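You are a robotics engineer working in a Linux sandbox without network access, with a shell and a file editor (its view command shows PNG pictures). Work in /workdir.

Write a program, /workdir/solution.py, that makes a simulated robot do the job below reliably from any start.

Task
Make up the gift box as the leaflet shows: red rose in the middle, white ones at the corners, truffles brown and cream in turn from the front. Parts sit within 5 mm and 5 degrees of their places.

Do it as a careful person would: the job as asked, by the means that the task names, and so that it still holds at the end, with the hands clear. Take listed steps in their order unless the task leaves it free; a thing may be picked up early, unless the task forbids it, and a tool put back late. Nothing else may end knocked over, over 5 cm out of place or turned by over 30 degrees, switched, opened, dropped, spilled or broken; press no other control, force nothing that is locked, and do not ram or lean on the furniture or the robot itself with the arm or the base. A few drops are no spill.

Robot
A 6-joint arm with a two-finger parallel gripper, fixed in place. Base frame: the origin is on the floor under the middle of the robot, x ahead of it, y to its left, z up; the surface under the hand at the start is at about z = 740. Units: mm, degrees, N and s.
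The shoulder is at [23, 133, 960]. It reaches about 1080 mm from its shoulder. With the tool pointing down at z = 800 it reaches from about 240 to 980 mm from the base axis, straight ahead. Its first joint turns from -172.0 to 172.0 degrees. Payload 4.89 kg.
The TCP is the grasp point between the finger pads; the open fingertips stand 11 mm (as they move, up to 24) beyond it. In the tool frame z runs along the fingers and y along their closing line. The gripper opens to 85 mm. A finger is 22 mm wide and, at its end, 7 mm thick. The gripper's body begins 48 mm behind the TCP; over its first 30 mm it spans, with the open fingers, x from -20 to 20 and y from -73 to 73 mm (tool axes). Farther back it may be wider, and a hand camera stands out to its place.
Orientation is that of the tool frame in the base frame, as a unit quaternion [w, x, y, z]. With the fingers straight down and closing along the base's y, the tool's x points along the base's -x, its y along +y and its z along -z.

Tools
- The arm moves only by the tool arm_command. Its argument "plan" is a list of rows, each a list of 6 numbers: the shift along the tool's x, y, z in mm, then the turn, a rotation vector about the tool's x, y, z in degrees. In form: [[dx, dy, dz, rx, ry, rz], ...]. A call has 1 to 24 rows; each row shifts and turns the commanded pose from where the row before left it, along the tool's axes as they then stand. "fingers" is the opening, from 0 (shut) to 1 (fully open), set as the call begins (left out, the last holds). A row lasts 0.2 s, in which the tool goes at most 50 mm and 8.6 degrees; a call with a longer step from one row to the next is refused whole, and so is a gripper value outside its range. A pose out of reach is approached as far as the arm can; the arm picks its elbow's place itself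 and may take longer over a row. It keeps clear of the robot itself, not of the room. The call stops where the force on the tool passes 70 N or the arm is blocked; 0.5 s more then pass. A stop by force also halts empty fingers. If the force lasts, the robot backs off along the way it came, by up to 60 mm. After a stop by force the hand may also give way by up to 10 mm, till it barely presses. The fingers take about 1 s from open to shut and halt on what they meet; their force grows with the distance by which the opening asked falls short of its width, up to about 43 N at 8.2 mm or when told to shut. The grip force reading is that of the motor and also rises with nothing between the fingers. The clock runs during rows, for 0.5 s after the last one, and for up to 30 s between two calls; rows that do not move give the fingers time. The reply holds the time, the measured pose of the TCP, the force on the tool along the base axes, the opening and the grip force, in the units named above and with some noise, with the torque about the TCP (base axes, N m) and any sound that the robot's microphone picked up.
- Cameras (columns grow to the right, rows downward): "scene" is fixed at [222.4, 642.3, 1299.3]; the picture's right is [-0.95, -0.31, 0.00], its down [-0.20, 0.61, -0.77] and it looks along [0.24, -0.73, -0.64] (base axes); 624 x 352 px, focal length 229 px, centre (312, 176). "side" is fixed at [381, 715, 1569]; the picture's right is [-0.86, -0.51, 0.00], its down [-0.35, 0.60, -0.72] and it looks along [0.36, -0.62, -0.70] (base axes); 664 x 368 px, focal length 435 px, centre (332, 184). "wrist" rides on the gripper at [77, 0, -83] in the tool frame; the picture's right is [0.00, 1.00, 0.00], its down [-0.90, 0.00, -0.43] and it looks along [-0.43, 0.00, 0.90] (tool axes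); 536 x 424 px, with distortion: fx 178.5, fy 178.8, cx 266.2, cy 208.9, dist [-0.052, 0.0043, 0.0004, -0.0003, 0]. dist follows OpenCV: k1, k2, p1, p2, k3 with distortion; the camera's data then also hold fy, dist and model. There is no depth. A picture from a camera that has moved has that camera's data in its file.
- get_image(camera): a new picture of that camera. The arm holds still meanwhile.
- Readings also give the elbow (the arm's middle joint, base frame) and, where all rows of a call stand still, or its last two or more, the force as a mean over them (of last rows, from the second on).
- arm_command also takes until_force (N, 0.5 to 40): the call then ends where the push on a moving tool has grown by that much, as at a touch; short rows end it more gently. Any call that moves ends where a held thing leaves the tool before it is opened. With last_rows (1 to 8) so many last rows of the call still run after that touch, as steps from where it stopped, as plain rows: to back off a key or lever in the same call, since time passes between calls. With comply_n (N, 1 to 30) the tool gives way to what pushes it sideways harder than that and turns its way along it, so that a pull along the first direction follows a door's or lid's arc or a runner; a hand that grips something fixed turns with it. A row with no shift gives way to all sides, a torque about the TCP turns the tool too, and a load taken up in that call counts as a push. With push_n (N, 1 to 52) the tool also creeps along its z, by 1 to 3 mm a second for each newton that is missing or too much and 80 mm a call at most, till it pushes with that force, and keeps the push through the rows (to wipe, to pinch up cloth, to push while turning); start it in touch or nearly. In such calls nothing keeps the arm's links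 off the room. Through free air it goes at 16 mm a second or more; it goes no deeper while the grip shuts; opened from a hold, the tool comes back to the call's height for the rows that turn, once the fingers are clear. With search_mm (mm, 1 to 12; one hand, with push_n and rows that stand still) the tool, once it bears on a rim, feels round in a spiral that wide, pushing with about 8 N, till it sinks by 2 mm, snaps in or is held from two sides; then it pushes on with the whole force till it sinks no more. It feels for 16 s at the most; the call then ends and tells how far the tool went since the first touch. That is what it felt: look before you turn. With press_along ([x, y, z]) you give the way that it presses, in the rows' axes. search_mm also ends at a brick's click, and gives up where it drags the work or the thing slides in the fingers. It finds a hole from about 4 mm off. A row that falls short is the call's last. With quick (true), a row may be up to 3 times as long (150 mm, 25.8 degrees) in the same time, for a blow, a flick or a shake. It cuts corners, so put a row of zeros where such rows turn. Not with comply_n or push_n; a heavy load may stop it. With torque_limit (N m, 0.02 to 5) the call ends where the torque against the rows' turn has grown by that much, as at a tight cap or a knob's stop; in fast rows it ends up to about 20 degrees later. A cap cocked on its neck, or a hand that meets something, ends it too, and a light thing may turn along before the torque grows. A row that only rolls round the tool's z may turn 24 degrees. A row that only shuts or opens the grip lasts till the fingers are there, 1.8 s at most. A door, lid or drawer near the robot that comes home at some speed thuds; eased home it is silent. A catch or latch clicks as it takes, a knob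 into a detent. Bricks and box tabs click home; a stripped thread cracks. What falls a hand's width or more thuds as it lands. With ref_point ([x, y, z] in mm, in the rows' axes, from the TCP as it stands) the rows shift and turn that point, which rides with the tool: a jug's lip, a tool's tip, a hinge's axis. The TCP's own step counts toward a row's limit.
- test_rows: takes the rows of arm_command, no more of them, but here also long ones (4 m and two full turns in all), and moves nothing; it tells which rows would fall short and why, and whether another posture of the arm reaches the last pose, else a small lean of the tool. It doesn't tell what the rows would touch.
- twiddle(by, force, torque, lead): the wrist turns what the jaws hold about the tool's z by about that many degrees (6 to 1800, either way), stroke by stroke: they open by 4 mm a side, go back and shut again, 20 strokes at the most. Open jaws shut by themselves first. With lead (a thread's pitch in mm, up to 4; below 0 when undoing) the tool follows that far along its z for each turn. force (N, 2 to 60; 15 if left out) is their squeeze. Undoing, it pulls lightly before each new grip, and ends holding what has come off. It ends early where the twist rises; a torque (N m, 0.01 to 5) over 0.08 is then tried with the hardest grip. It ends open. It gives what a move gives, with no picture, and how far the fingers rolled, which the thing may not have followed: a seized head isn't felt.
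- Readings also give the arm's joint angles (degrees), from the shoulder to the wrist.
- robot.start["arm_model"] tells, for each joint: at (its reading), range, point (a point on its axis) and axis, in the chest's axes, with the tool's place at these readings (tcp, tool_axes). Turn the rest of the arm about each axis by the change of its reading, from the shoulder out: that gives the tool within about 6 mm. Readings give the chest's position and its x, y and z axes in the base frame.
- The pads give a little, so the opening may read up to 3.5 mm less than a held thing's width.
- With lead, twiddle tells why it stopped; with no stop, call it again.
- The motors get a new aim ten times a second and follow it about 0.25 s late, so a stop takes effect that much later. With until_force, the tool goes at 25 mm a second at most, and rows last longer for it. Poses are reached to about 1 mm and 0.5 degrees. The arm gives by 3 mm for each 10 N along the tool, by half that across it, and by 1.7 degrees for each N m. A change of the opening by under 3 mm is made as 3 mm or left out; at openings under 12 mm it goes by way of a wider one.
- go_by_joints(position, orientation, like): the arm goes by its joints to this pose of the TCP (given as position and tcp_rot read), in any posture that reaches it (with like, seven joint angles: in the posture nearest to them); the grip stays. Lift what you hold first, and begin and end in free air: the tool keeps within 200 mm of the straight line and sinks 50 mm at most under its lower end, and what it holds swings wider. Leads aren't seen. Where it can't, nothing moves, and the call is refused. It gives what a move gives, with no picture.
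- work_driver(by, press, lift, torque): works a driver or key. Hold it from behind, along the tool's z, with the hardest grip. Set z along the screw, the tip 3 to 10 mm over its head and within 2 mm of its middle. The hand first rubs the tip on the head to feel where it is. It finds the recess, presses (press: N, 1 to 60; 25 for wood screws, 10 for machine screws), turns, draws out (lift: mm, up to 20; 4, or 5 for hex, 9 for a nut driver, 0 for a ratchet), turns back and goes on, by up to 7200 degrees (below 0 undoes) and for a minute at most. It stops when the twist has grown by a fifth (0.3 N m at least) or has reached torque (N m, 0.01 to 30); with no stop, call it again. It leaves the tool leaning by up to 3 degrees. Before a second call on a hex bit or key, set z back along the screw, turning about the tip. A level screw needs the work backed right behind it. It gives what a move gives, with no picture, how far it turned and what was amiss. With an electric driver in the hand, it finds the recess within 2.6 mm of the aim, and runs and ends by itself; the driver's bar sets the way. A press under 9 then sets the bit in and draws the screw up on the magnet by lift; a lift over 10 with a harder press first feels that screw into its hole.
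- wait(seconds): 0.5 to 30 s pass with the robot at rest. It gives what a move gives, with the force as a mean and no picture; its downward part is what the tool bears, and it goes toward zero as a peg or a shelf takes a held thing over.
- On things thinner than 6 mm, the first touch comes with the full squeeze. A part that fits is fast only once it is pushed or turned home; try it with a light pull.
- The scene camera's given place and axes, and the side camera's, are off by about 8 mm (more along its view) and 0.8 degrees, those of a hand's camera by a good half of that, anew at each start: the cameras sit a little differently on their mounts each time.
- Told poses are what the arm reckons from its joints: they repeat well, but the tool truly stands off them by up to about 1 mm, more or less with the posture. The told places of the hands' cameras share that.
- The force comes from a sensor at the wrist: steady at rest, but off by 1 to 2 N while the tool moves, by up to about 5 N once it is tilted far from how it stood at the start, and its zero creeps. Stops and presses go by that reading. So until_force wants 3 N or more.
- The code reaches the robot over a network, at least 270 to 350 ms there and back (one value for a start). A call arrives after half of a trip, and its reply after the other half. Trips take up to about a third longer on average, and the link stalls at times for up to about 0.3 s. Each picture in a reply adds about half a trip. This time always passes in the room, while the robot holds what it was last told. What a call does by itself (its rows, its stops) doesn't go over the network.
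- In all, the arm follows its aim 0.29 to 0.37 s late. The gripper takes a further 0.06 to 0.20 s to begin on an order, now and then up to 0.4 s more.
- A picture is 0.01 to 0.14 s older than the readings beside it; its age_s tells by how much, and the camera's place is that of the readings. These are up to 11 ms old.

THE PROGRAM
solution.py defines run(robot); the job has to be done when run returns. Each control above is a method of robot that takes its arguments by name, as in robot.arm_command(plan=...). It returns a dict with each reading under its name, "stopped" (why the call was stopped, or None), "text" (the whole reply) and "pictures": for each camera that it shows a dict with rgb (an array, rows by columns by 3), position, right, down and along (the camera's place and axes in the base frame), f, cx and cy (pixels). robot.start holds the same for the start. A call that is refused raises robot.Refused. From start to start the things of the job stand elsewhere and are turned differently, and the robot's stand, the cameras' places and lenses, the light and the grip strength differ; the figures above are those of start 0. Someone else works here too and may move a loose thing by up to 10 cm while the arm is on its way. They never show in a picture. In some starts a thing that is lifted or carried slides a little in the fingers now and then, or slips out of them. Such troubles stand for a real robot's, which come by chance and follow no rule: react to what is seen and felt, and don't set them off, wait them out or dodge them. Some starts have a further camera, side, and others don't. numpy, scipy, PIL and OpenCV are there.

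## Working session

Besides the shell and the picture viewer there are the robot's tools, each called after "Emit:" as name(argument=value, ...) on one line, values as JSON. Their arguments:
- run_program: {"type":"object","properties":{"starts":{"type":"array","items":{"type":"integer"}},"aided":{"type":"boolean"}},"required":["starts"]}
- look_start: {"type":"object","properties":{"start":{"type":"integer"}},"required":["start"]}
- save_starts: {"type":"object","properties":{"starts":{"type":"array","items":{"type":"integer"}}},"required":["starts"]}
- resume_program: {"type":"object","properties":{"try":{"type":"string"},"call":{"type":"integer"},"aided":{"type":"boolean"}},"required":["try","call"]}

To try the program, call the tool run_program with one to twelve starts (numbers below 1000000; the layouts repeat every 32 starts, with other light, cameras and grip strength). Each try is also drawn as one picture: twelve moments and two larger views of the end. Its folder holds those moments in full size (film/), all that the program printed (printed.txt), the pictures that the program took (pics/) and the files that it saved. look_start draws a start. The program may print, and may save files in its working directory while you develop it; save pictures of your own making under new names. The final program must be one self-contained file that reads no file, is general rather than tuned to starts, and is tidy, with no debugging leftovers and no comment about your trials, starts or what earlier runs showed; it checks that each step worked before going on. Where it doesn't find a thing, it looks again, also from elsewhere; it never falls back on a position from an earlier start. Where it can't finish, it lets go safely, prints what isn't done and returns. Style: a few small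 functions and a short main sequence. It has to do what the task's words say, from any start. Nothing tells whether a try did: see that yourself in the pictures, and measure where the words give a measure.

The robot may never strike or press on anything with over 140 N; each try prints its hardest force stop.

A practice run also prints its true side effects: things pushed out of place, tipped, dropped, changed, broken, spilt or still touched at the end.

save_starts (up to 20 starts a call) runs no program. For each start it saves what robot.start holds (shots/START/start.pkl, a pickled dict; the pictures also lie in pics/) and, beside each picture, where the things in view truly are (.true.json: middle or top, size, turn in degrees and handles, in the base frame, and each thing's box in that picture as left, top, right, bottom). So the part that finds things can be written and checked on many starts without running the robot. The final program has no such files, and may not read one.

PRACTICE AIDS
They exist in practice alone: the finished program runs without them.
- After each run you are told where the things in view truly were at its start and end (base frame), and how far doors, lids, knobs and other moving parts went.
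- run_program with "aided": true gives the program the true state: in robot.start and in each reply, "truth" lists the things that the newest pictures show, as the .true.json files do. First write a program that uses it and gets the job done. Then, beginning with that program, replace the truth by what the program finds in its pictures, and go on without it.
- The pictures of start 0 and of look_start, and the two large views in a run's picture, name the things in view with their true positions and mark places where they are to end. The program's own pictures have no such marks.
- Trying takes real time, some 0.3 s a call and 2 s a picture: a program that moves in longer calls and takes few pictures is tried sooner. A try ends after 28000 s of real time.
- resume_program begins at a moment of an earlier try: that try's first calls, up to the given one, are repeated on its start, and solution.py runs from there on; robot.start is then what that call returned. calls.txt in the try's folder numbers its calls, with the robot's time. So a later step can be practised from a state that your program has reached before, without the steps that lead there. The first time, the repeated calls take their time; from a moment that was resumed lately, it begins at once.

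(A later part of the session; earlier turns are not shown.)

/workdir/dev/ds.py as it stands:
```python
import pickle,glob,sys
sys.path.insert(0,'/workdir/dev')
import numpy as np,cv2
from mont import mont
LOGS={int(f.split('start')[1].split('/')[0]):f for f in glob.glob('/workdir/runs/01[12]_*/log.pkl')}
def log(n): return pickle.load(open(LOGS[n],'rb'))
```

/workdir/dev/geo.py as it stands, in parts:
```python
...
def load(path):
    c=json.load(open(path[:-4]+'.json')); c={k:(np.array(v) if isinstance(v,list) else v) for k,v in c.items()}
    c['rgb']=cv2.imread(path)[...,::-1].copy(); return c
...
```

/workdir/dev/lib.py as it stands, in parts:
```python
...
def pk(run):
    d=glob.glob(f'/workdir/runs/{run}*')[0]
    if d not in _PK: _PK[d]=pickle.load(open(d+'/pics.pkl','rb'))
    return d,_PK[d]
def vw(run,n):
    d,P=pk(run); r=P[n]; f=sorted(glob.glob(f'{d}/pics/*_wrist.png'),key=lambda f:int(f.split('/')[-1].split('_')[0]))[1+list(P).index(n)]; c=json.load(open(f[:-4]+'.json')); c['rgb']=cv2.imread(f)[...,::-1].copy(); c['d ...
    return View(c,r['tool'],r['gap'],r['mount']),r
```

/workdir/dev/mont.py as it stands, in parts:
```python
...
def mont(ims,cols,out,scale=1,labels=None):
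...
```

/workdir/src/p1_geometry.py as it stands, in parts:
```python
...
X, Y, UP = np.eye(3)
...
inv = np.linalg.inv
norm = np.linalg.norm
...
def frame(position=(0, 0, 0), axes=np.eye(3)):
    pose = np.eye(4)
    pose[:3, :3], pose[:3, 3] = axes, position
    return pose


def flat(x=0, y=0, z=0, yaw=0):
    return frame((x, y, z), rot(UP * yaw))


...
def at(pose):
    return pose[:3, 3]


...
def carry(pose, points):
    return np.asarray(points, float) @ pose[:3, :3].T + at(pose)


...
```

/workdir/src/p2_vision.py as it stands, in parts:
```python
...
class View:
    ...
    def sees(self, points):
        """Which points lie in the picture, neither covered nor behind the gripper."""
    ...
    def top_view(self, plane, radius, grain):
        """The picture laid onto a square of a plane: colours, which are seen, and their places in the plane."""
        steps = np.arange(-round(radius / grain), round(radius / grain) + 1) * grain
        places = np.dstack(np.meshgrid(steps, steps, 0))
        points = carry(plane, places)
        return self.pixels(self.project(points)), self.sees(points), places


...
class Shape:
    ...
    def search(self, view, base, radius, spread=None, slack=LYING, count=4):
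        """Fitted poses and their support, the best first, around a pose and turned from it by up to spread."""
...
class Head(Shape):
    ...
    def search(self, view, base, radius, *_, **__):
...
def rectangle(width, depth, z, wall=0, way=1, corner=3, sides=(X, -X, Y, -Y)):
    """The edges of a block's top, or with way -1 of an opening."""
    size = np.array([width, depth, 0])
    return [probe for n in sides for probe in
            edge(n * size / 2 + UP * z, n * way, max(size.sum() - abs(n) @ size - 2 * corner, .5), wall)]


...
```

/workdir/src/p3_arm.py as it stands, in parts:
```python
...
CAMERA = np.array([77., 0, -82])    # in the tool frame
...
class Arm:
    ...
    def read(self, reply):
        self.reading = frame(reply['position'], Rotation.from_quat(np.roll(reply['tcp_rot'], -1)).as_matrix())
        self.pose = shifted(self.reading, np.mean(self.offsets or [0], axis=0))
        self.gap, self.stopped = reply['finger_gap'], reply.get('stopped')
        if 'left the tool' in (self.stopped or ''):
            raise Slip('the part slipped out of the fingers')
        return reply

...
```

```bash
cd /workdir && cat dev/debug.py dev/ed.py dev/lib.py dev/show.py dev/inhand.py; ls; ls runs | tail -30
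```

```text
# ================= development logging
import pickle, time, traceback
np.set_printoptions(precision=1, suppress=True, linewidth=200)
_LOG = open('log.txt', 'w'); _PICS = {}; _STATE = dict(call=0, truth=None, t=0)
def say(*a):
    _LOG.write('[%d %.0fs] ' % (_STATE['call'], _STATE['t']) + ' '.join(str(x) for x in a) + '\n'); _LOG.flush()
def _p(T):
    if T is None: return 'None'
    tilt = np.degrees(np.arccos(min(1, abs(T[2, 2]))))
    return '(%.1f %.1f %.1f y%.1f%s)' % (*T[:3, 3], yaw_of(T), ' t%.1f' % tilt if tilt > .3 else '')
class _Robot:
    def __init__(s, r): s.r = r; s.start = r.start; s.Refused = r.Refused
    def arm_command(s, **k):
        _STATE['call'] += 1; r = s.r.arm_command(**k); _STATE['t'] = r['time']
        if r['stopped'] or 'sound' in r['text'] or 'thud' in r['text']: say('   STOP', (r['stopped'] or '')[:60], r['text'][r['text'].find('sound'):][:60] if 'sound' in r['text'] else '', r['position'], r['wrist_force'], r['moment'], r['finger_gap'])
        if 'fingers' in k: say('   grip %.1f -> %.1f f%.1f F%s' % (k['fingers'] * 85, r['finger_gap'], r['grasp_force'], r['wrist_force']))
        return r
    def get_image(s, **k):
        _STATE['call'] += 1; r = s.r.get_image(**k); _STATE['truth'] = r.get('truth'); return r
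_print = print
def print(*a):
    say('PRINT', *a); _print('[%d]' % _STATE['call'], *a, end='; ')
_look = Arm.look
def _lk(s):
    v = _look(s); j = _STATE['job']
    _PICS[_STATE['call']] = dict(tool=s.pose, gap=s.gap, mount=s.mount, truth=_STATE['truth'], box=j.bench.box, held=getattr(j, 'held', None),
                                 built=[(k.part.name, p) for k, p in j.bench.built.items()])
    return v
Arm.look = _lk
def _fmt(x):
    if isinstance(x, np.ndarray) and x.shape == (4, 4): return _p(x)
    if isinstance(x, (tuple, list)): return '[' + ' '.join(_fmt(y) for y in x[:3]) + ']'
    if isinstance(x, Shape): return x.colour
    if isinstance(x, Part): return x.name
    if isinstance(x, Step): return x.part.name
    if isinstance(x, Sighting): return x.shape.colour + _p(x.pose) + '%.2f' % x.support
    if isinstance(x, (float, np.floating)): return '%.2f' % x
    if isinstance(x, View): return 'v'
    return str(x)
def _wrap(cls, name, extra=None, pre=False):
    if not hasattr(cls, name): return
    f = getattr(cls, name)
    def g(s, *a, **k):
        if pre: say(name.upper(), *map(_fmt, a))
        r = f(s, *a, **k)
        if not pre or extra: say(' ', name, *map(_fmt, a), '->', _fmt(r), extra(s, *a) if extra else '')
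        return r
    setattr(cls, name, g)
def _wrapfit(cls):
    f = cls.fit; depth = [0]
    def g(s, view, pose, *a, **k):
        r = f(s, view, pose, *a, **k)
        if not _STATE.get('searching') and not (s is BOX and a and a[0] is KNOWN): say('    fit', s.colour, 'by', _p(inv(pose) @ r[0]), '%.2f' % r[1])
        return r
    cls.fit = g
    h = cls.search
    def k(s, *a, **kw):
        _STATE['searching'] = 1; r = h(s, *a, **kw); _STATE['searching'] = 0
        if a[2] < 290: say('    search', s.colour, _fmt(r))
        return r
    cls.search = k
_wrapfit(Shape); _wrapfit(Head)
_wrap(Bench, 'find_box', lambda s: _p(s.box)); _wrap(Bench, 'calibrate', lambda s: _p(s.box) + str(at(s.arm.mount)) + str(rotvec(s.arm.mount[:3, :3])))
_wrap(Bench, 'survey', lambda s, *a: ' '.join(_fmt(x) for x in s.loose))
_wrap(Bench, 'see_built', lambda s, v, st, *a: _p(s.built.get(st)))
_wrap(Job, 'plan_grip'); _wrap(Job, 'see_held', lambda s, *a: str(at(s.held)) + str(rotvec(s.held[:3, :3] @ np.diag([-1, 1, -1.]) @ rot(UP * -yaw_of(np.diag([-1, 1, -1., 1]) @ s.held)).T * 0 + np.eye(3)))[:0] + ' up' + str(100 * s.held[:3, 2]))
_wrap(Arm, 'enter'); 
for _n in ('install', 'pull', 'put', 'inspect', 'put_back'): _wrap(Job, _n, pre=True)
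_ins = Job.install
def _inst(s, step):
    try: _ins(s, step)
    except Trouble as t: print('SKIP', t)
Job.install = _inst
_init = Job.__init__
def _in(s, r): _STATE['job'] = s; _init(s, r)
Job.__init__ = _in
_run = run
def run(robot):
    t = time.time()
    try: _run(_Robot(robot))
    except Exception: say(traceback.format_exc()); _print(traceback.format_exc()[-700:])
    pickle.dump(_PICS, open('pics.pkl', 'wb')); say('END real %.0f s' % (time.time() - t))
def edit(f,*pairs):
    s=open(f).read()
    for a,b in zip(pairs[::2],pairs[1::2]):
        assert s.count(a)==1,(s.count(a),a)
        s=s.replace(a,b)
    open(f,'w').write(s)
def between(f,a,b,new):
    s=open(f).read(); i=s.index(a); j=s.index(b,i+1) if b else len(s); open(f,'w').write(s[:i]+new+s[j:])
import sys,glob,pickle,time
sys.path.insert(0,'/workdir/dev')
for f in sorted(glob.glob('/workdir/src/p[0-9]_*.py')): exec(compile(open(f).read(),f,'exec'))
from ds import LOGS,log,mont
np.set_printoptions(precision=2,suppress=True,linewidth=160)
def tpose(t): return flat(*t['centre'][:2],t['foot_top_z'][0],t['yaw'])
def draw(view,shape,pose,im=None,s=2,col=(0,255,255)):
    if im is None: im=cv2.resize(view.rgb[...,::-1].clip(0,255).astype(np.uint8),None,fx=s,fy=s,interpolation=cv2.INTER_CUBIC)
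    if shape is None: return im
    t=Trace(view,shape,pose,1.5); P=carry(pose,t.points); ok=(abs(t.misfit(pose))<1)&(t.strength>.5)
    for u,o,se in zip(view.project(P),ok,t.seen): cv2.circle(im,tuple(((u+.5)*s-.5).round().astype(int)),1,col if o else (0,0,255) if se else (255,0,0),-1)
    return im
import json
def old(run,pic,gap=30):
    f=glob.glob(f'/workdir/runs/{run}_*/pics/{pic:03d}_wrist.png')[0]; c=json.load(open(f[:-4]+'.json')); c['rgb']=cv2.imread(f)[...,::-1].copy(); c['dist']=np.array(c['dist'])
    v=View(c,np.eye(4),gap,nudge(np.load('/workdir/tmp/m0.npy')))
    C=frame([77,0,-83],np.array([[0,1,0],[-.903,0,-.43],[-.43,0,.903]]).T); v.tool=v.told@inv(C); return v
def rect(v,plane,r,g=.2,grid=10,crop=None):
    rgb,_=v.top_view(plane,r,g); im=np.ascontiguousarray(rgb[::-1,:,::-1].clip(0,255).astype(np.uint8)); c=im.shape[0]//2
    for x in range(-200,201,grid):
        for y in range(-200,201,grid): cv2.drawMarker(im,(int(round(c+x/g)),int(round(c-y/g))),(0,0,255) if x==0 or y==0 else (255,0,0),0,4)
    return im if crop is None else im[c-int(crop/g):c+int(crop/g)]
_PK={}
def pk(run):
    d=glob.glob(f'/workdir/runs/{run}*')[0]
    if d not in _PK: _PK[d]=pickle.load(open(d+'/pics.pkl','rb'))
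    return d,_PK[d]
def vw(run,n):
    d,P=pk(run); r=P[n]; f=sorted(glob.glob(f'{d}/pics/*_wrist.png'),key=lambda f:int(f.split('/')[-1].split('_')[0]))[1+list(P).index(n)]; c=json.load(open(f[:-4]+'.json')); c['rgb']=cv2.imread(f)[...,::-1].copy(); c['dist']=np.array(c['dist'])
    return View(c,r['tool'],r['gap'],r['mount']),r
exec(open('dev/lib.py').read())
# show.py cols scale crop run:call[:PART] ...   (nearest picture at or after the call)
cols,s=int(sys.argv[1]),float(sys.argv[2]); x0,y0,x1,y1=map(int,sys.argv[3].split(',')) if sys.argv[3]!='-' else (0,0,536,300)
ims=[];lab=[]
for a in sys.argv[4:]:
    f=a.split(':'); run=f[0] if '_' in f[0] else RUN+'_start'+f[0]; RUN=run.split('_')[0]
    n=min(k for k in pk(run)[1] if k>=int(f[1])); v,r=vw(run,n); im=draw(v,None,None,s=s)
    if len(f)>2:
        if f[2]=='BOX': im=draw(v,BOX,r['box'],im,s=s)
        elif r['held'] is not None: im=draw(v,eval(f[2]).gripped,v.tool@r['held'],im,s=s)
    ims.append(im[int(y0*s):int(y1*s),int(x0*s):int(x1*s)]); lab.append(run.split('start')[1]+':%d'%n)
mont(ims,cols,'tmp/a.png',1,lab)
exec(open('dev/lib.py').read())
# true pose of held parts against the believed one
for run in sys.argv[1:]:
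    print('==',run); d,P=pk(run); last=None; out=''
    for n,r in P.items():
        if r['held'] is None or not r['truth']: continue
        B=r['tool']@r['held']
        c=[t for t in r['truth'] if 'box' not in t['name'] and norm(np.array(t['centre'])-carry(B,UP*t['size'][2]/2))<38 and abs(t['centre'][2]-carry(B,UP*t['size'][2]/2)[2])<25]
        if not c: continue
        t=min(c,key=lambda t:norm(np.array(t['centre'])-carry(B,UP*t['size'][2]/2)))
        e=r['tool'][:3,:3].T@(np.array(t['centre'])-carry(B,UP*t['size'][2]/2))
        if last is None or n-last>9: out+=' | %d %s %d %d %d t%d'%(n,t['name'].split()[-1][:3],*e.round(),t['tilt'])
        last=n
    print(out)
build.sh
dev
pics
runs
shots
solution.py
src
start0
tmp
004_start0
005_start0
006_start0
007_start0
008_start0
009_start0
011_start61
012_start34
012_start40
012_start41
012_start47
012_start53
012_start56
012_start60
013_start56
014_start56
015_start32
015_start33
016_start32
016_start33
016_start35
016_start36
016_start37
016_start38
017_start32
017_start33
017_start35
017_start36
017_start37
017_start38
```

```bash
cd /workdir && ls runs/016_start35 runs/016_start35/film && python3 dev/show.py 2 1.5 - 016_start35:55:BOX 35:91 36:125 37:145 && grep -n "INSPECT\|INSTALL" runs/016_start3[3567]/log.txt | head -60
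```

```text
runs/016_start35:
calls.txt
film
film.png
log.txt
pics
pics.pkl
printed.txt
solution.py

runs/016_start35/film:
00_0s.png
01_53s.png
02_106s.png
03_175s.png
04_273s.png
05_429s.png
06_662s.png
07_821s.png
08_1014s.png
09_1253s.png
10_1543s.png
11_1828s.png
runs/016_start33/log.txt:10:[25 57s] INSTALL divider
runs/016_start33/log.txt:23:[45 100s] INSPECT divider
runs/016_start33/log.txt:27:[47 103s] INSTALL liner
runs/016_start33/log.txt:40:[64 136s] INSPECT liner
runs/016_start33/log.txt:44:[66 138s] INSTALL foam bar
runs/016_start33/log.txt:57:[84 174s] INSPECT foam bar
runs/016_start33/log.txt:63:[86 177s] INSTALL foam bar
runs/016_start33/log.txt:76:[107 217s] INSPECT foam bar
runs/016_start33/log.txt:82:[109 220s] INSTALL foam bar
runs/016_start33/log.txt:120:[166 337s] INSPECT foam bar
runs/016_start33/log.txt:126:[168 339s] INSTALL insert
runs/016_start33/log.txt:142:[202 417s] INSPECT insert
runs/016_start33/log.txt:146:[204 420s] INSTALL brown truffle
runs/016_start33/log.txt:162:[224 460s] INSPECT brown truffle
runs/016_start33/log.txt:168:[226 462s] INSTALL cream truffle
runs/016_start33/log.txt:184:[246 501s] INSPECT cream truffle
runs/016_start33/log.txt:190:[248 504s] INSTALL brown truffle
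runs/016_start33/log.txt:206:[268 543s] INSPECT brown truffle
runs/016_start33/log.txt:212:[270 546s] INSTALL cream truffle
runs/016_start33/log.txt:229:[294 591s] INSPECT cream truffle
runs/016_start33/log.txt:235:[296 593s] INSTALL card
runs/016_start33/log.txt:251:[318 638s] INSPECT card
runs/016_start33/log.txt:257:[320 640s] INSTALL red rose
runs/016_start33/log.txt:274:[344 688s] INSPECT red rose
runs/016_start33/log.txt:280:[346 690s] INSTALL white rose
runs/016_start33/log.txt:298:[368 730s] INSPECT white rose
runs/016_start33/log.txt:304:[370 732s] INSTALL white rose
runs/016_start33/log.txt:333:[414 809s] INSPECT white rose
runs/016_start33/log.txt:339:[416 811s] INSTALL white rose
runs/016_start33/log.txt:370:[458 888s] INSPECT white rose
runs/016_start33/log.txt:376:[460 890s] INSTALL white rose
runs/016_start33/log.txt:421:[551 1047s] INSTALL pink rose
runs/016_start33/log.txt:439:[572 1086s] INSPECT pink rose
runs/016_start33/log.txt:445:[574 1088s] INSTALL pink rose
runs/016_start33/log.txt:481:[623 1175s] INSPECT pink rose
runs/016_start33/log.txt:487:[625 1177s] INSTALL pink rose
runs/016_start33/log.txt:525:[687 1279s] INSPECT pink rose
runs/016_start33/log.txt:531:[689 1281s] INSTALL pink rose
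runs/016_start35/log.txt:10:[23 53s] INSTALL divider
runs/016_start35/log.txt:24:[43 99s] INSPECT divider
runs/016_start35/log.txt:28:[45 101s] INSTALL liner
runs/016_start35/log.txt:41:[65 136s] INSPECT liner
runs/016_start35/log.txt:45:[67 138s] INSTALL foam bar
runs/016_start35/log.txt:58:[89 178s] INSPECT foam bar
runs/016_start35/log.txt:64:[91 181s] INSTALL foam bar
runs/016_start35/log.txt:99:[140 257s] INSPECT foam bar
runs/016_start35/log.txt:105:[142 260s] INSTALL foam bar
runs/016_start35/log.txt:138:[197 374s] INSPECT foam bar
runs/016_start35/log.txt:144:[199 376s] INSTALL insert
runs/016_start35/log.txt:160:[236 457s] INSPECT insert
runs/016_start35/log.txt:164:[238 459s] INSTALL brown truffle
runs/016_start35/log.txt:180:[261 503s] INSPECT brown truffle
runs/016_start35/log.txt:186:[263 506s] INSTALL cream truffle
runs/016_start35/log.txt:203:[283 544s] INSPECT cream truffle
runs/016_start35/log.txt:209:[285 546s] INSTALL brown truffle
runs/016_start35/log.txt:226:[308 587s] INSPECT brown truffle
runs/016_start35/log.txt:232:[310 590s] INSTALL cream truffle
runs/016_start35/log.txt:248:[328 626s] INSPECT cream truffle
runs/016_start35/log.txt:254:[330 629s] INSTALL card
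runs/016_start35/log.txt:314:[418 782s] INSTALL red rose
```

View /workdir/start0/pics/000_side.png

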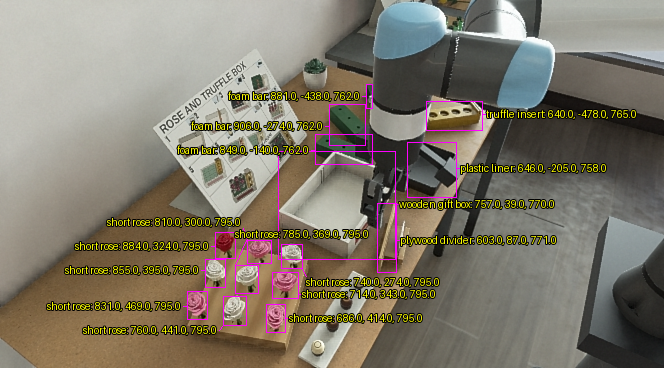

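```bash
cd /workdir && python3 dev/show.py 2 1.5 - 016_start35:66 35:91 36:60 37:70 33:66 38:66; cat tmp/t23.py; sed -n 28,64p runs/016_start35/log.txt
```

```text
exec(open('dev/lib.py').read())
import re
for s in (32,33,35,36,37):
    run=f'016_start{s}'; d,P=pk(run); L=open(d+'/log.txt').read().split('\n')
    for i,l in enumerate(L):
        if re.search('INSPECT (foam|liner)',l):
            n=int(l[1:].split()[0]); n=min(k for k in P if k>n); T=P[n]['truth']; box=[t for t in T if 'box' in t['name']][0]
            B=P[n]['box'].copy(); B[:2,3]=box['centre'][:2]
            tr=' '.join('%s%s'%(t['name'].split()[-1][0],carry(inv(B),t['centre']).round()[:2].astype(int))+('T%d'%t['tilt'] if t['tilt'] else '') for t in T if ('liner' in t['name'] or 'foam' in t['name']) and norm(carry(inv(B),t['centre'])[:2])<120)
            print(s,n,tr,'|',' '.join(re.sub(r'.*?(\w+) (\[.*\] )?-> (.).*?\(',r'\1\3(',k) for k in L[i:i+7] if 'see_built' in k),'| box',[k.split()[-5:-3] for k in L[i:i+2] if 'white' in k], [k[k.index('None')+5:][:17] for k in L[i-12:i] if 'see_held' in k])
[45 101s] INSTALL liner
[47 104s]     search black [[(587.2 -275.6 740.0 y-95.2) 0.99] [(584.8 -272.0 740.0 y-5.3) 0.51] [(545.9 -271.7 740.0 y84.5) 0.47]]
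[47 104s]   plan_grip liner black(587.2 -275.6 740.0 y-95.2)1.00 -> [(579.7 -357.9 792.3 y174.8) (587.2 -275.6 740.0 y-95.2)] 
[48 106s]    grip 20.0 -> 20.1 f0.0 F[-0.2, -0.6, 0.2]
[50 109s]     fit black by (0.1 0.1 0.0 y-0.1) 0.96
[52 114s]   enter (579.7 -358.0 792.3 y174.7) 8 -> -0.57 
[53 116s]    grip 0.0 -> 2.7 f30.9 F[-0.1, 0.1, 0.3]
[54 117s] PUT liner
[56 121s]     fit black by (0.1 0.6 -0.0 y-0.4) 0.71
[56 121s]   see_held v liner -> None [ 0.2 82.1 51.9] up[  -0.6    0.  -100. ]
[56 121s]     fit white by (-0.2 0.0 0.0 y-0.0) 1.00
[62 132s]   enter (694.0 -62.6 822.9 y178.5 t0.3) 31 2.50 -> -0.20 
[64 134s]    grip 13.7 -> 14.1 f0.0 F[-0.3, 0.1, 0.4]
[65 136s] INSPECT liner
[67 138s]     fit white by (0.1 0.1 0.0 y0.0) 0.92
[67 138s]     fit black by (-3.3 -0.8 0.0 y-0.2) 0.92
[67 138s]   see_built v liner [4. 4. 0. 0. 0. 4.] -> True (-41.6 -0.8 8.0 y-0.2)
[67 138s] INSTALL foam bar
[69 142s]     search green [[(790.3 -212.0 740.0 y-0.2) 0.94] [(733.5 -211.9 740.0 y-0.3) 0.53] [(817.4 -212.1 740.0 y-0.2) 0.39]]
[69 142s]   plan_grip foam bar green(790.3 -212.0 740.0 y-0.2)1.00 -> [(790.3 -212.0 796.5 y179.8) (790.3 -212.0 740.0 y-0.2)] 
[70 144s]    grip 62.0 -> 62.1 f0.1 F[-0.9, -0.3, 0.3]
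[72 147s]     fit green by (-0.2 0.0 0.0 y-0.1) 0.93
[77 155s]   enter (790.1 -212.0 796.5 y179.7) 9 -> -0.89 
[78 158s]    grip 44.0 -> 48.0 f13.7 F[-2.1, 0.4, 4.7]
[79 159s] PUT foam bar
[81 164s]     fit green by (0.7 0.1 -0.0 y-0.1) 0.74
[81 164s]   see_held v foam bar -> None [-1.2  0.4 57.2] up[   0.4    0.4 -100. ]
[81 164s]     fit white by (0.3 0.3 0.0 y-0.0) 0.94
[86 175s]   enter (639.1 25.1 824.2 y88.4 t0.3) 35 2.50 -> 0.61 
[88 176s]    grip 58.0 -> 57.6 f0.2 F[-0.1, 0.0, 0.1]
[89 178s] INSPECT foam bar
[91 181s]     fit white by (-0.1 -0.0 0.0 y-0.0) 0.97
[91 181s]     fit green by (1.1 -2.9 0.0 y1.9) 0.62
[91 181s]   see_built v foam bar [4. 4. 0. 0. 0. 4.] -> True (-40.6 -60.0 12.0 y1.8)
[91 181s]     fit black by (-0.0 -0.6 0.0 y-0.1) 1.00
[91 181s]   see_built v liner -> True (-41.6 -1.5 8.0 y-0.3)
[91 181s] INSTALL foam bar
```

View /workdir/tmp/a.png

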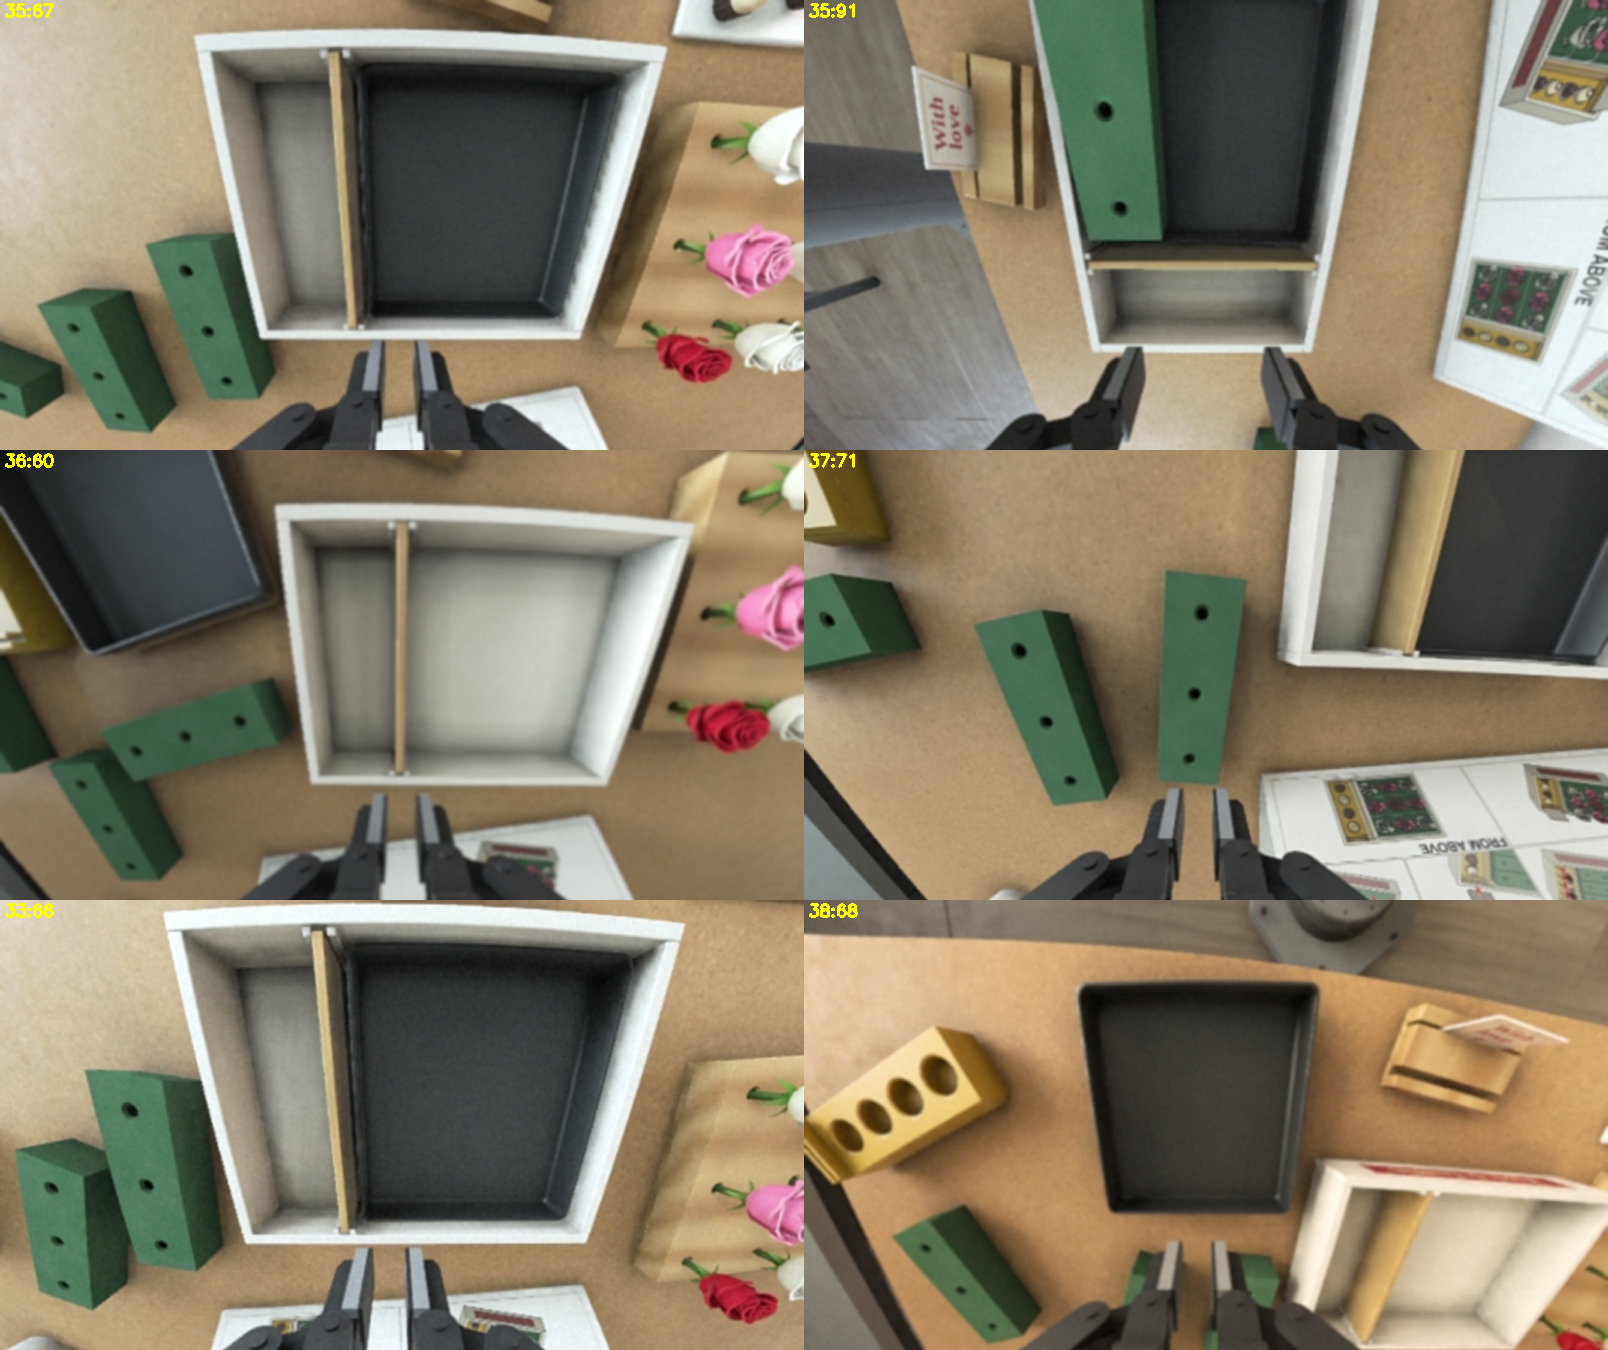

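```bash
cd /workdir && python3 dev/inhand.py 017_start32 017_start33 017_start35 017_start36 017_start37 017_start38 2>&1 | cut -c1-900; cat tmp/exp1.py; python3 tmp/t23.py | cut -c1-110
```

```text
== 017_start32
Traceback (most recent call last):
  File "/workdir/dev/inhand.py", line 4, in <module>
    print('==',run); d,P=pk(run); last=None; out=''
                         ~~^^^^^
  File "<string>", line 26, in pk
FileNotFoundError: [Errno 2] No such file or directory: '/workdir/runs/017_start32/pics.pkl'

import pickle
def run(robot):
    LOG=open('log.txt','w'); T={}
    class R:
        start=robot.start
        def arm_command(s,**k):
            s.last=robot.arm_command(**k); return s.last
        def get_image(s,**k):
            s.last=robot.get_image(**k); return s.last
    rb=R(); arm=Arm(rb)
    def say(*a): LOG.write(' '.join(map(str,a))+'\n'); LOG.flush()
    def near(name,p): return min([t for t in rb.last['truth'] if name in t['name']],key=lambda t:norm(np.array(t['centre'])-p))
    arm.look_at(np.array([750,-150,740.]),400,-90)
    for name,part,gy in (('foam',BAR,0),('liner',LINER,90),('divider',DIVIDER,90)):
        arm.look_at(np.array([700,-150,740.]),400,-90)
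        c=np.array(near(name,np.array([0,0,760]))['centre'],float)
        for k in range(8):
            try:
                arm.look_at(c,230); t=near(name,c); c=np.array(t['centre'],float)
                if t['tilt']>3 or c[2]>775: say(name,'lost',t); break
                depth=(9,25)[k%2]
                yaw=heading(c)+wrap(t['yaw']+gy-heading(c),180)
                P=flat(*c[:2],t['foot_top_z'][0],yaw-gy); g=hand([82.6*(name=='liner'),0,part.shape.top-depth+fingertip(part.width)],gy)
                G=P@g; arm.grip(part.opening); arm.travel(shifted(G,UP*40)); arm.lower(G); arm.grip(part.closing[0]); s='%s d%d t%.0f gap %.1f f%.0f:'%(name,depth,rb.last['time'],arm.gap,rb.last['grasp_force'])
                h0=carry(inv(arm.pose),c); up=shifted(G,UP*(CRUISE-G[2,3])); far=shifted(up,-100*unit(heading(c))+150*unit(heading(c)+90))
                for goal,kw in ((shifted(G,UP*45),dict(step=15)),(up,{}),(far,{}),(up,{}),(shifted(G,UP*30),{})):
                    arm.go(goal,**kw); t=near(name,carry(arm.pose,h0)); s+=' (%.0f %.0f %.0f t%d)'%(*(carry(inv(arm.pose),t['centre'])-h0),t['tilt'])
                arm.lower(G); arm.grip(part.opening); arm.rise(60); say(s)
            except Slip:
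                say(s,'SLIP at',at(arm.pose).round(),'t%.0f'%rb.last['time']); arm.rise(60); c=np.r_[at(arm.pose)[:2],760]
            except Exception as e: say('ERR',repr(e)); break
32 86 l[-38   0] | linerT(-39.2 -1.8 8.0 y0.3) | box [['(0.1', '-0.3']] ['[ 0.8 81.9 52.8] ']
32 107 l[-38   0] b[-39 -56] | barT(-39.0 -56.6 12.0 y-0.5) linerT(-39.2 -1.0 8.0 y0.0) | box [['(0.5', '-0.1'
32 138 l[-39   0] b[-39 -56] b[-39  55] | barT(-39.6 54.7 12.0 y-0.2) linerF(-39.2 -1.0 8.0 y0.0) | box [['(0.
32 182 l[-39   0] b[-39 -56] b[-39  55] b[-39   0] | barT(-39.8 -0.4 12.0 y0.6) linerF(-39.2 -1.0 8.0 y0.0) | 
33 66 l[-39  -1] | linerT(-38.7 -0.8 8.0 y0.3) | box [['(-0.0', '-0.1']] ['[-1.2 82.  52.7] ']
33 86 l[-39  -1] b[-39 -57] | barT(-39.0 -57.4 12.0 y0.1) linerT(-38.7 -1.3 8.0 y0.3) | box [['(0.6', '0.1']] 
33 109 l[-39  -1] b[-39 -57] b[-39  55] | barT(-39.5 54.6 12.0 y0.0) linerF(-38.7 -1.3 8.0 y0.3) | box [['(0.8
33 168 l[-39  -1] b[-39 -57] b[-39  55] b[-39  -2] | barT(-39.5 -2.0 12.0 y-0.2) linerF(-38.7 -1.3 8.0 y0.3) |
35 67 l[-38  -1] | linerT(-41.6 -0.8 8.0 y-0.2) | box [['(0.1', '0.1']] ['[ 0.2 82.1 51.9] ']
35 91 l[-41  -2] b[-43 -58]T12 | barT(-40.6 -60.0 12.0 y1.8) linerT(-41.6 -1.5 8.0 y-0.3) | box [['(-0.1', '-0
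35 142 l[-41  -2] b[-43 -58]T12 b[-42  55] | barT(-39.9 55.3 12.0 y-0.4) linerF(-41.6 -1.5 8.0 y-0.3) | box [[
35 199 l[-41  -2] b[-43 -59]T12 b[-42  55] b[-42   0] | barT(-41.2 -0.3 12.0 y-0.2) linerF(-41.6 -1.5 8.0 y-0.
36 87 l[-36   0] | linerT(-41.7 -0.8 8.0 y0.4) | box [['(-0.3', '0.4']] ['[ 0.8 82.3 52.2] ']
36 129 l[-40   0] b[-43 -57]T12 | barT(-40.2 -59.1 12.0 y1.4) linerT(-41.7 -0.7 8.0 y0.1) | box [['(0.8', '-0.
36 165 l[-40   0] b[-43 -57]T12 b[-40  56] | barT(-40.0 55.0 12.0 y-0.2) linerF(-41.7 -0.7 8.0 y0.1) | box [['
37 69 l[-36   1] | linerT(-41.7 -2.4 8.0 y-0.1) | box [['(0.6', '-0.1']] ['[-0.1 82.3 51.8] ']
37 94 l[-38   1] b[-43 -56]T12 | barT(-40.7 -59.6 12.0 y1.3) linerT(-41.6 -0.6 8.0 y-0.1) | box [['(0.3', '-0.
37 115 l[-38   0] b[-42 -57]T12 b[-40  55] | barT(-38.6 54.8 12.0 y-0.0) linerF(-41.6 -0.6 8.0 y-0.1) | box [[
37 149 l[-38   0] b[-43 -56]T12 b[-39  55] b[-40   0]T12 | barT(-38.0 -2.5 12.0 y1.9) linerF(-41.6 -0.6 8.0 y-
```

```bash
cd /workdir && cat runs/017_start3[2358]/log.txt | cut -c1-150 | grep -v "(0 0 0 t0) (0 0 0 t0) (0 0 0 t0) (0 0 0 t0) (0 0 0 t0)" | sed 's/-0 /0 /g; s/ t0)/)/g' | head -70
```

```text
foam d9 t20 gap 48.0 f14: (0 -1 0 t1) (0 -1 0) (0 -1 0) (0 -1 1) (0 -1 0)
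foam d25 t47 gap 48.0 f15: (0 0 0) (0 0 0 t1) (0 0 1) (0 0 0) (0 0 0)
foam d9 t73 gap 48.0 f14: (0 0 -1 t1) (0 0 -1) (0 0 0) (1 -1 -1) (0 0 0)
foam d25 t98 gap 48.0 f14: (0 -1 0 t1) (0 -1 0) (0 0 1) (0 -1 0) (-1 -1 0 t1)
foam d9 t125 gap 48.0 f15: (0 0 0) (0 0 0) (0 0 0) (0 0 1) (0 0 0)
foam d25 t152 gap 48.0 f14: (1 0 0 t1) (0 -1 -1) (0 -1 0) (1 0 0 t1) (0 0 0 t1)
foam d9 t178 gap 47.5 f15: (-1 -1 0) (0 0 0) (0 0 -1) (0 -1 -1) (0 0 3)
foam d25 t203 gap 48.0 f14: (0 0 -1 t1) (0 0 0) (0 -1 0) (0 0 0) (-1 0 0)
liner d9 t236 gap 2.9 f33: (-1 -1 0) (0 -1 0) (0 -1 1 t1) (-1 -1 1 t1) (-1 -2 2 t1)
liner d25 t261 gap 2.9 f33: (0 0 -1) (1 0 0) (0 0 0 t1) (1 0 0) (1 0 0 t1)
liner d9 t286 gap 2.9 f33: (1 -1 0) (0 -1 1) (1 -1 0 t1) (1 -1 1 t1) (1 -1 1 t1)
liner d25 t311 gap 2.9 f32: (0 -1 0) (0 -1 0) (0 -1 0) (1 -2 0) (0 -1 0)
liner d9 t338 gap 2.9 f33: (1 -1 0) (1 -1 1) (1 -2 2 t1) (2 -2 2 t1) (1 -2 2 t1)
liner d25 t363 gap 2.9 f33: (0 -1 0 t1) (0 -1 0 t1) (0 0 0) (-1 0 0) (0 0 0)
liner d9 t390 gap 2.9 f33: (0 0 0 t1) (0 -1 0 t1) (1 -1 1 t1) (1 -1 1 t1) (0 -1 0 t1)
liner d25 t415 gap 2.9 f33: (0 -2 0) (0 -1 0) (0 -2 0) (0 -1 0) (0 -2 0)
divider d9 t445 gap 5.9 f36: (0 -1 0 t1) (0 -2 0 t1) (0 -2 0 t1) (0 -1 0 t1) (0 -1 0 t1)
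divider d25 t470 gap 5.9 f36: (0 -3 0) (0 -2 0) (0 -2 0 t1) (0 -3 0) (0 -2 0)
divider d9 t494 gap 5.9 f37: SLIP at [602.  86. 856.] t496
divider lost {'name': 'plywood divider', 'centre': [626.0, 87.0, 757.0], 'size': [6.0, 175.0, 50.0], 'yaw': -171.0, 'tilt': 127, 'foot_top_z': [739.0,
foam d9 t21 gap 47.5 f15: (1 -1 1) (0 -1 0) (0 -1 0) (0 -1 0) (0 0 0)
foam d25 t47 gap 47.5 f16: (0 -2 0 t1) (0 -2 0) (0 -1 -1 t1) (0 -1 0 t1) SLIP at [ 802. -268.  810.] t56
foam d9 t70 gap 47.5 f16: (1 -1 0) (1 -1 -1) (1 -2 0) (0 -2 0) (1 -2 0)
foam d25 t96 gap 47.5 f15: (1 -1 0) SLIP at [ 802. -272.  964.] t100
foam d9 t112 gap 47.5 f16: (0 -1 0) (0 -1 0) (0 -1 0) (0 -2 1) (-1 -1 0)
foam d25 t139 gap 47.5 f15: (0 -1 0) (-1 -1 2) (0 -1 1) (0 0 1) (0 -1 1)
foam d9 t165 gap 47.5 f15: (0 -1 0) (0 -1 0) (0 -1 0) (0 -1 0) (0 -1 0 t1)
foam d25 t190 gap 47.5 f15: (1 -1 0) (1 -1 0) (0 -1 -1) (1 -1 0) (0 -1 0)
liner d9 t223 gap 2.9 f29: (0 -1 0) (0 -2 0) (1 -2 1 t1) (0 -1 1 t1) (0 -2 1 t1)
liner d25 t249 gap 2.9 f29: (1 -1 -1) (0 -1 0) (1 -1 0) (0 -1 1) (1 -1 0)
liner d9 t276 gap 2.9 f29: (0 -1 0) (0 -1 0 t1) (0 -2 0 t1) (0 -2 1 t1) (0 -1 1 t1)
liner d25 t302 gap 2.9 f29: (0 -1 -1 t1) (0 -1 0) (0 0 0) (0 -1 0) (0 0 0)
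liner d9 t328 gap 2.9 f28: (0 -2 1) (-1 -3 1 t1) (0 -3 1 t1) (0 -2 1 t1) (-1 -3 1 t1)
liner d25 t355 gap 2.9 f29: (0 -1 0) (0 -2 0) (0 -1 0) (0 -1 1) (0 -1 0)
liner d9 t381 gap 2.9 f29: (1 -3 0) (0 -2 0 t1) (1 -2 2 t1) (0 -3 2 t1) (1 -3 2 t1)
liner d25 t407 gap 2.9 f29: (0 -2 1) (0 -1 1) (0 -2 1) (0 -1 0) (1 -2 0 t1)
divider d9 t437 gap 5.9 f32: (0 0 5) (0 0 5) (0 0 5) (1 0 5) (1 0 4)
divider d25 t463 gap 5.9 f33: (0 2 0) (0 2 0) (-1 2 0) (-1 1 0) (-1 2 0)
divider d9 t488 gap 5.9 f32: (-1 1 0) (-1 1 0) (0 1 0) (0 1 0) (0 1 0)
divider d25 t514 gap 5.9 f32: (0 1 0) (0 1 0) (0 1 0) (0 1 0) (0 1 0)
divider d9 t539 gap 5.9 f33: (0 0 0 t2) (-1 0 0 t2) (-1 0 0 t2) (0 0 -1 t2) (0 0 0 t2)
divider d25 t565 gap 5.9 f33: (0 1 0) (0 0 0) (0 1 0) (0 1 0 t1) (0 1 -1 t1)
divider d9 t590 gap 5.9 f33: (0 0 0 t2) (0 0 0 t2) (0 0 0 t1) (0 1 0 t2) (0 0 0 t1)
divider d25 t616 gap 5.9 f32: (0 1 0) (0 1 0) (0 1 0) (0 1 0) (0 0 0)
foam d9 t20 gap 47.7 f16: SLIP at [ 789. -213.  840.] t22
foam d25 t35 gap 48.0 f14: (0 0 0) (0 -1 0) (0 0 0) (0 -1 1) (0 0 0)
foam d9 t60 gap 48.0 f14: (0 0 0) (0 -1 0) (0 -1 0) (0 -1 0) (1 0 0)
foam d25 t85 gap 47.7 f15: (0 0 0) (0 0 0) (0 0 0 t1) (0 0 0) (0 1 0)
foam d9 t110 gap 47.7 f15: (0 1 0 t1) (1 0 0) SLIP at [730. -42. 967.] t115
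foam lost {'name': 'foam bar', 'centre': [736.0, -80.0, 803.0], 'size': [159.0, 54.0, 44.0], 'yaw': 0.0, 'tilt': 26, 'foot_top_z': [748.0, 857.0]}
liner d9 t136 gap 2.7 f31: (0 0 0) (-1 0 1 t1) (0 -1 0 t1) (0 0 1) (0 -1 1 t1)
liner d25 t161 gap 2.7 f31: (-1 0 0) (0 0 1) (-1 0 1) (-1 0 0) (0 -1 1)
liner d9 t187 gap 2.7 f31: (0 0 0) (0 -1 0) (0 -1 1 t1) (0 -1 1 t1) (0 -1 1 t1)
liner d25 t212 gap 2.7 f30: (0 0 0 t1) (0 0 0 t1) (-1 0 0) (-1 0 0) (0 0 0)
liner d9 t239 gap 2.7 f32: (0 -1 1) (-1 0 1) (0 -1 1 t1) (0 -1 1 t1) (-1 -1 1 t1)
liner d25 t265 gap 2.7 f31: (-1 -2 0 t1) (0 -1 0) (0 -1 0) (0 -2 0) (0 -1 0)
liner d9 t290 gap 2.7 f31: SLIP at [ 577. -362.  838.] t292
liner d25 t305 gap 2.7 f32: SLIP at [ 576. -370.  820.] t306
divider d9 t328 gap 6.0 f34: (0 1 0 t1) (0 1 0 t1) (0 1 0 t2) (0 1 0 t1) (1 2 0 t1)
divider d25 t352 gap 6.0 f34: (-1 1 1) (-1 1 0) (-1 1 0) (0 1 1) (-1 1 0)
divider d9 t377 gap 6.0 f35: (-1 2 0 t1) (0 3 6) (0 2 7) (0 2 6) (0 2 7 t1)
divider d25 t402 gap 6.0 f35: (0 1 0) (0 1 0) (-1 1 0 t1) (0 1 0) (0 1 0)
divider d9 t426 gap 6.0 f35: (0 1 0 t1) (-1 1 0 t1) (0 1 0 t1) (-1 2 4) (0 2 5)
divider d25 t450 gap 6.0 f34: (0 1 0 t1) (0 1 1 t1) (0 1 -1) (0 1 0) (0 1 0 t1)
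divider d9 t475 gap 6.0 f35: (0 1 1 t2) (0 2 0 t2) (-1 2 1 t2) (-1 1 0 t1) (-1 1 0 t1)
divider d25 t500 gap 6.0 f34: (0 1 0) (0 1 0) (0 1 5) (0 1 5) (0 1 4)
foam d9 t20 gap 47.2 f18: (1 -1 0 t1) (1 -1 0) (1 -1 0) (1 -1 1 t1) (0 -1 0)
foam d25 t46 gap 47.5 f16: (1 -1 0) (1 -1 0) (1 0 0) (1 0 0) (0 0 0)
foam d9 t71 gap 47.2 f17: (0 0 0) (0 0 0) (0 0 0) (0 -1 0) (0 0 0)
foam d25 t96 gap 47.2 f17: (0 -2 0 t1) (1 -2 0) (1 -1 0) (0 -2 0) (0 -1 0)
```

```bash
cd /workdir && cat > tmp/t30.py <<'E'
exec(open('dev/lib.py').read())
import re
ims=[];lab=[]
UPR=frame([0,0,30],np.array([Y,UP,X]).T)
for s in (32,33,35,36,37,38):
    run=f'016_start{s}'; d,P=pk(run); L=open(d+'/log.txt').read()
    m=re.search(r'plan_grip divider wood\((\S+) (\S+) (\S+) y(\S+?)\)',L); D=flat(*map(float,m.groups()))
    side=33 if norm(carry(D,[33,0,0])[:2])<norm(at(D)[:2]) else -33
    C=D@flat(side,0,.5)
    c=[]
    for n in P:
        if n>250: break
        e=carry(inv(C),carry(P[n]['tool'],CAMERA))-[0,0,30]
        if norm(e)<330 and abs(e[0])/norm(e)>.35: c.append((np.sign(e[0]*side),norm(e)/(abs(e[0])/norm(e)),n))
    for sg in (1,-1):
        k=0
        for _,q,n in sorted(x for x in c if x[0]==sg):
            v,r=vw(run,n)
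            if not v.sees(carry(C,[[0,-30,60],[0,30,60],[0,0,10]])).all(): continue
            rgb,_,_=v.top_view(C@UPR,50,.4); im=np.ascontiguousarray(rgb[::-1,:,::-1].clip(0,255).astype(np.uint8))
            cv2.rectangle(im,(125-69,125-75),(125+69,125+40),(255,0,0),1); ims.append(im); lab.append(f'{s}:{n} {sg}'); break
mont(ims,6,'tmp/a.png',1,lab)
E
python3 tmp/t30.py
```

```text
(no output)
```

View /workdir/tmp/a.png

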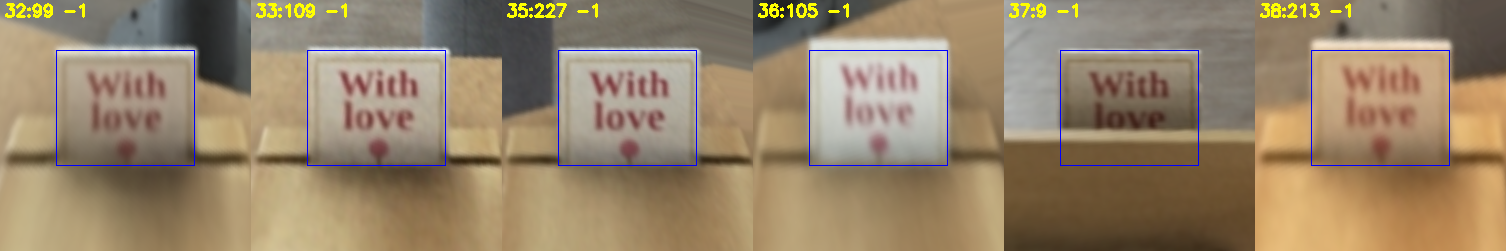

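```bash
cd /workdir && sed -n 235,256p runs/016_start33/log.txt | cut -c1-200; python3 dev/show.py 3 1 - 016_start33:296 33:299 33:308 33:319 33:345 33:369
```

```text
[296 593s] INSTALL card
[298 597s]     search pale [[(538.9 -87.9 746.5 y1.1) 0.90] [(538.7 -75.2 746.5 y1.3) 0.87] [(538.3 -98.9 746.5 y-1.2) 0.85]]
[298 597s]   plan_grip card pale(538.9 -87.9 746.5 y1.1)1.00 -> [(538.9 -87.9 815.8 y91.1) (538.9 -87.9 746.5 y-178.9)] 
[299 599s]    grip 18.0 -> 18.4 f0.0 F[0.0, 0.4, 0.6]
[301 604s]     fit pale by (-0.7 -1.2 0.0 y0.3) 1.00
[304 610s]   enter (539.5 -86.7 815.8 y91.3) 15 -> -0.79 
[305 612s]    grip 0.0 -> 1.6 f26.9 F[-0.1, 0.3, 0.5]
[306 614s] PUT card
[309 621s]     fit pale by (-0.1 -2.1 -0.0 y-0.0) 0.61
[309 621s]   see_held v card -> None [ 2.8  0.  68.5] up[  -0.8   -0.  -100. ]
[309 621s]     fit white by (0.4 0.9 0.0 y-0.1) 1.00
[309 621s]     fit gold by (0.1 0.1 0.0 y0.1) 0.38
[309 621s]   see_built v insert -> False (94.9 0.1 8.0 y-0.1)
[315 634s]    STOP stopped in row 22: the force on the tool changed by as much   [819.3, -147.8, 854.9] [0.0, 0.3, 0.8] [-0.07, -0.02, 0.04] 1.6
[315 634s]   enter (817.9 -146.4 852.5 y-86.0 t0.5) 14 0.86 -> 2.50 
[317 636s]    grip 13.6 -> 14.0 f0.1 F[-0.3, 0.4, 0.3]
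[318 638s] INSPECT card
[320 640s]     fit white by (0.2 -0.3 0.0 y0.2) 0.99
[320 640s]     fit pale by (-0.0 2.2 0.0 y-1.4) 0.54
[320 640s]   see_built v card [4. 4. 0. 0. 0. 4.] -> True (92.9 80.5 46.0 y88.5)
[320 640s]     fit gold by (0.2 0.2 0.0 y-0.1) 0.29
[320 640s]   see_built v insert -> False (94.9 0.1 8.0 y-0.1)
```

View /workdir/tmp/a.png

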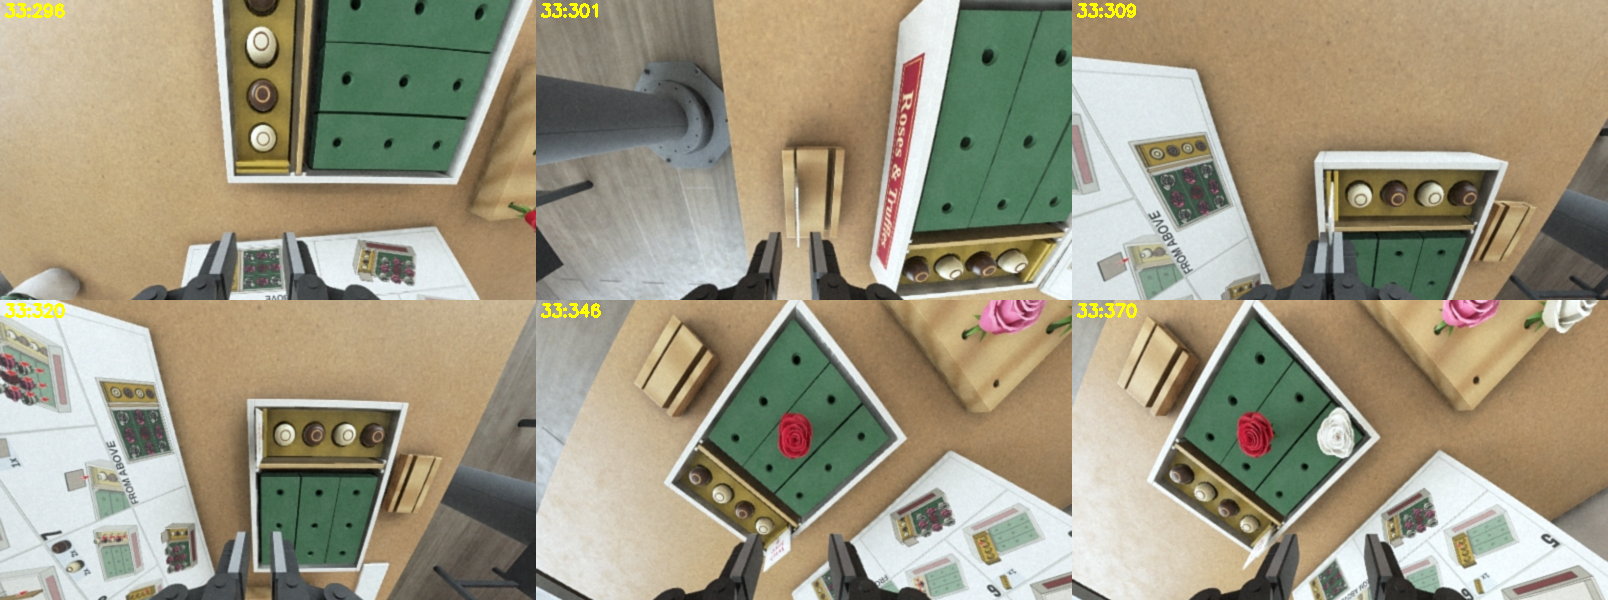

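```bash
cd /workdir && cat > tmp/t31.py <<'E'
exec(open('dev/lib.py').read())
import os
ims=[];lab=[]
for s in range(32):
    f=glob.glob(f'shots/{s}/pics/*side.png')
    if not f: continue
    T=json.load(open(f[0][:-4]+'.true.json')); T=T if isinstance(T,list) else T.get('things',T)
    d=[t for t in T if 'divider' in t['name']]
    if not d: continue
    b=[v for k,v in d[0].items() if 'box' in k][0]; im=cv2.imread(f[0]); cx,cy=int((b[0]+b[2])/2),int((b[1]+b[3])/2)
    ims.append(cv2.resize(im[max(cy-35,0):cy+35,cx-35:cx+45],(320,280),interpolation=cv2.INTER_CUBIC)); lab.append(str(s))
mont(ims[:10],5,'tmp/a.png',1,lab)
E
python3 tmp/t31.py
```

```text
(no output)
```

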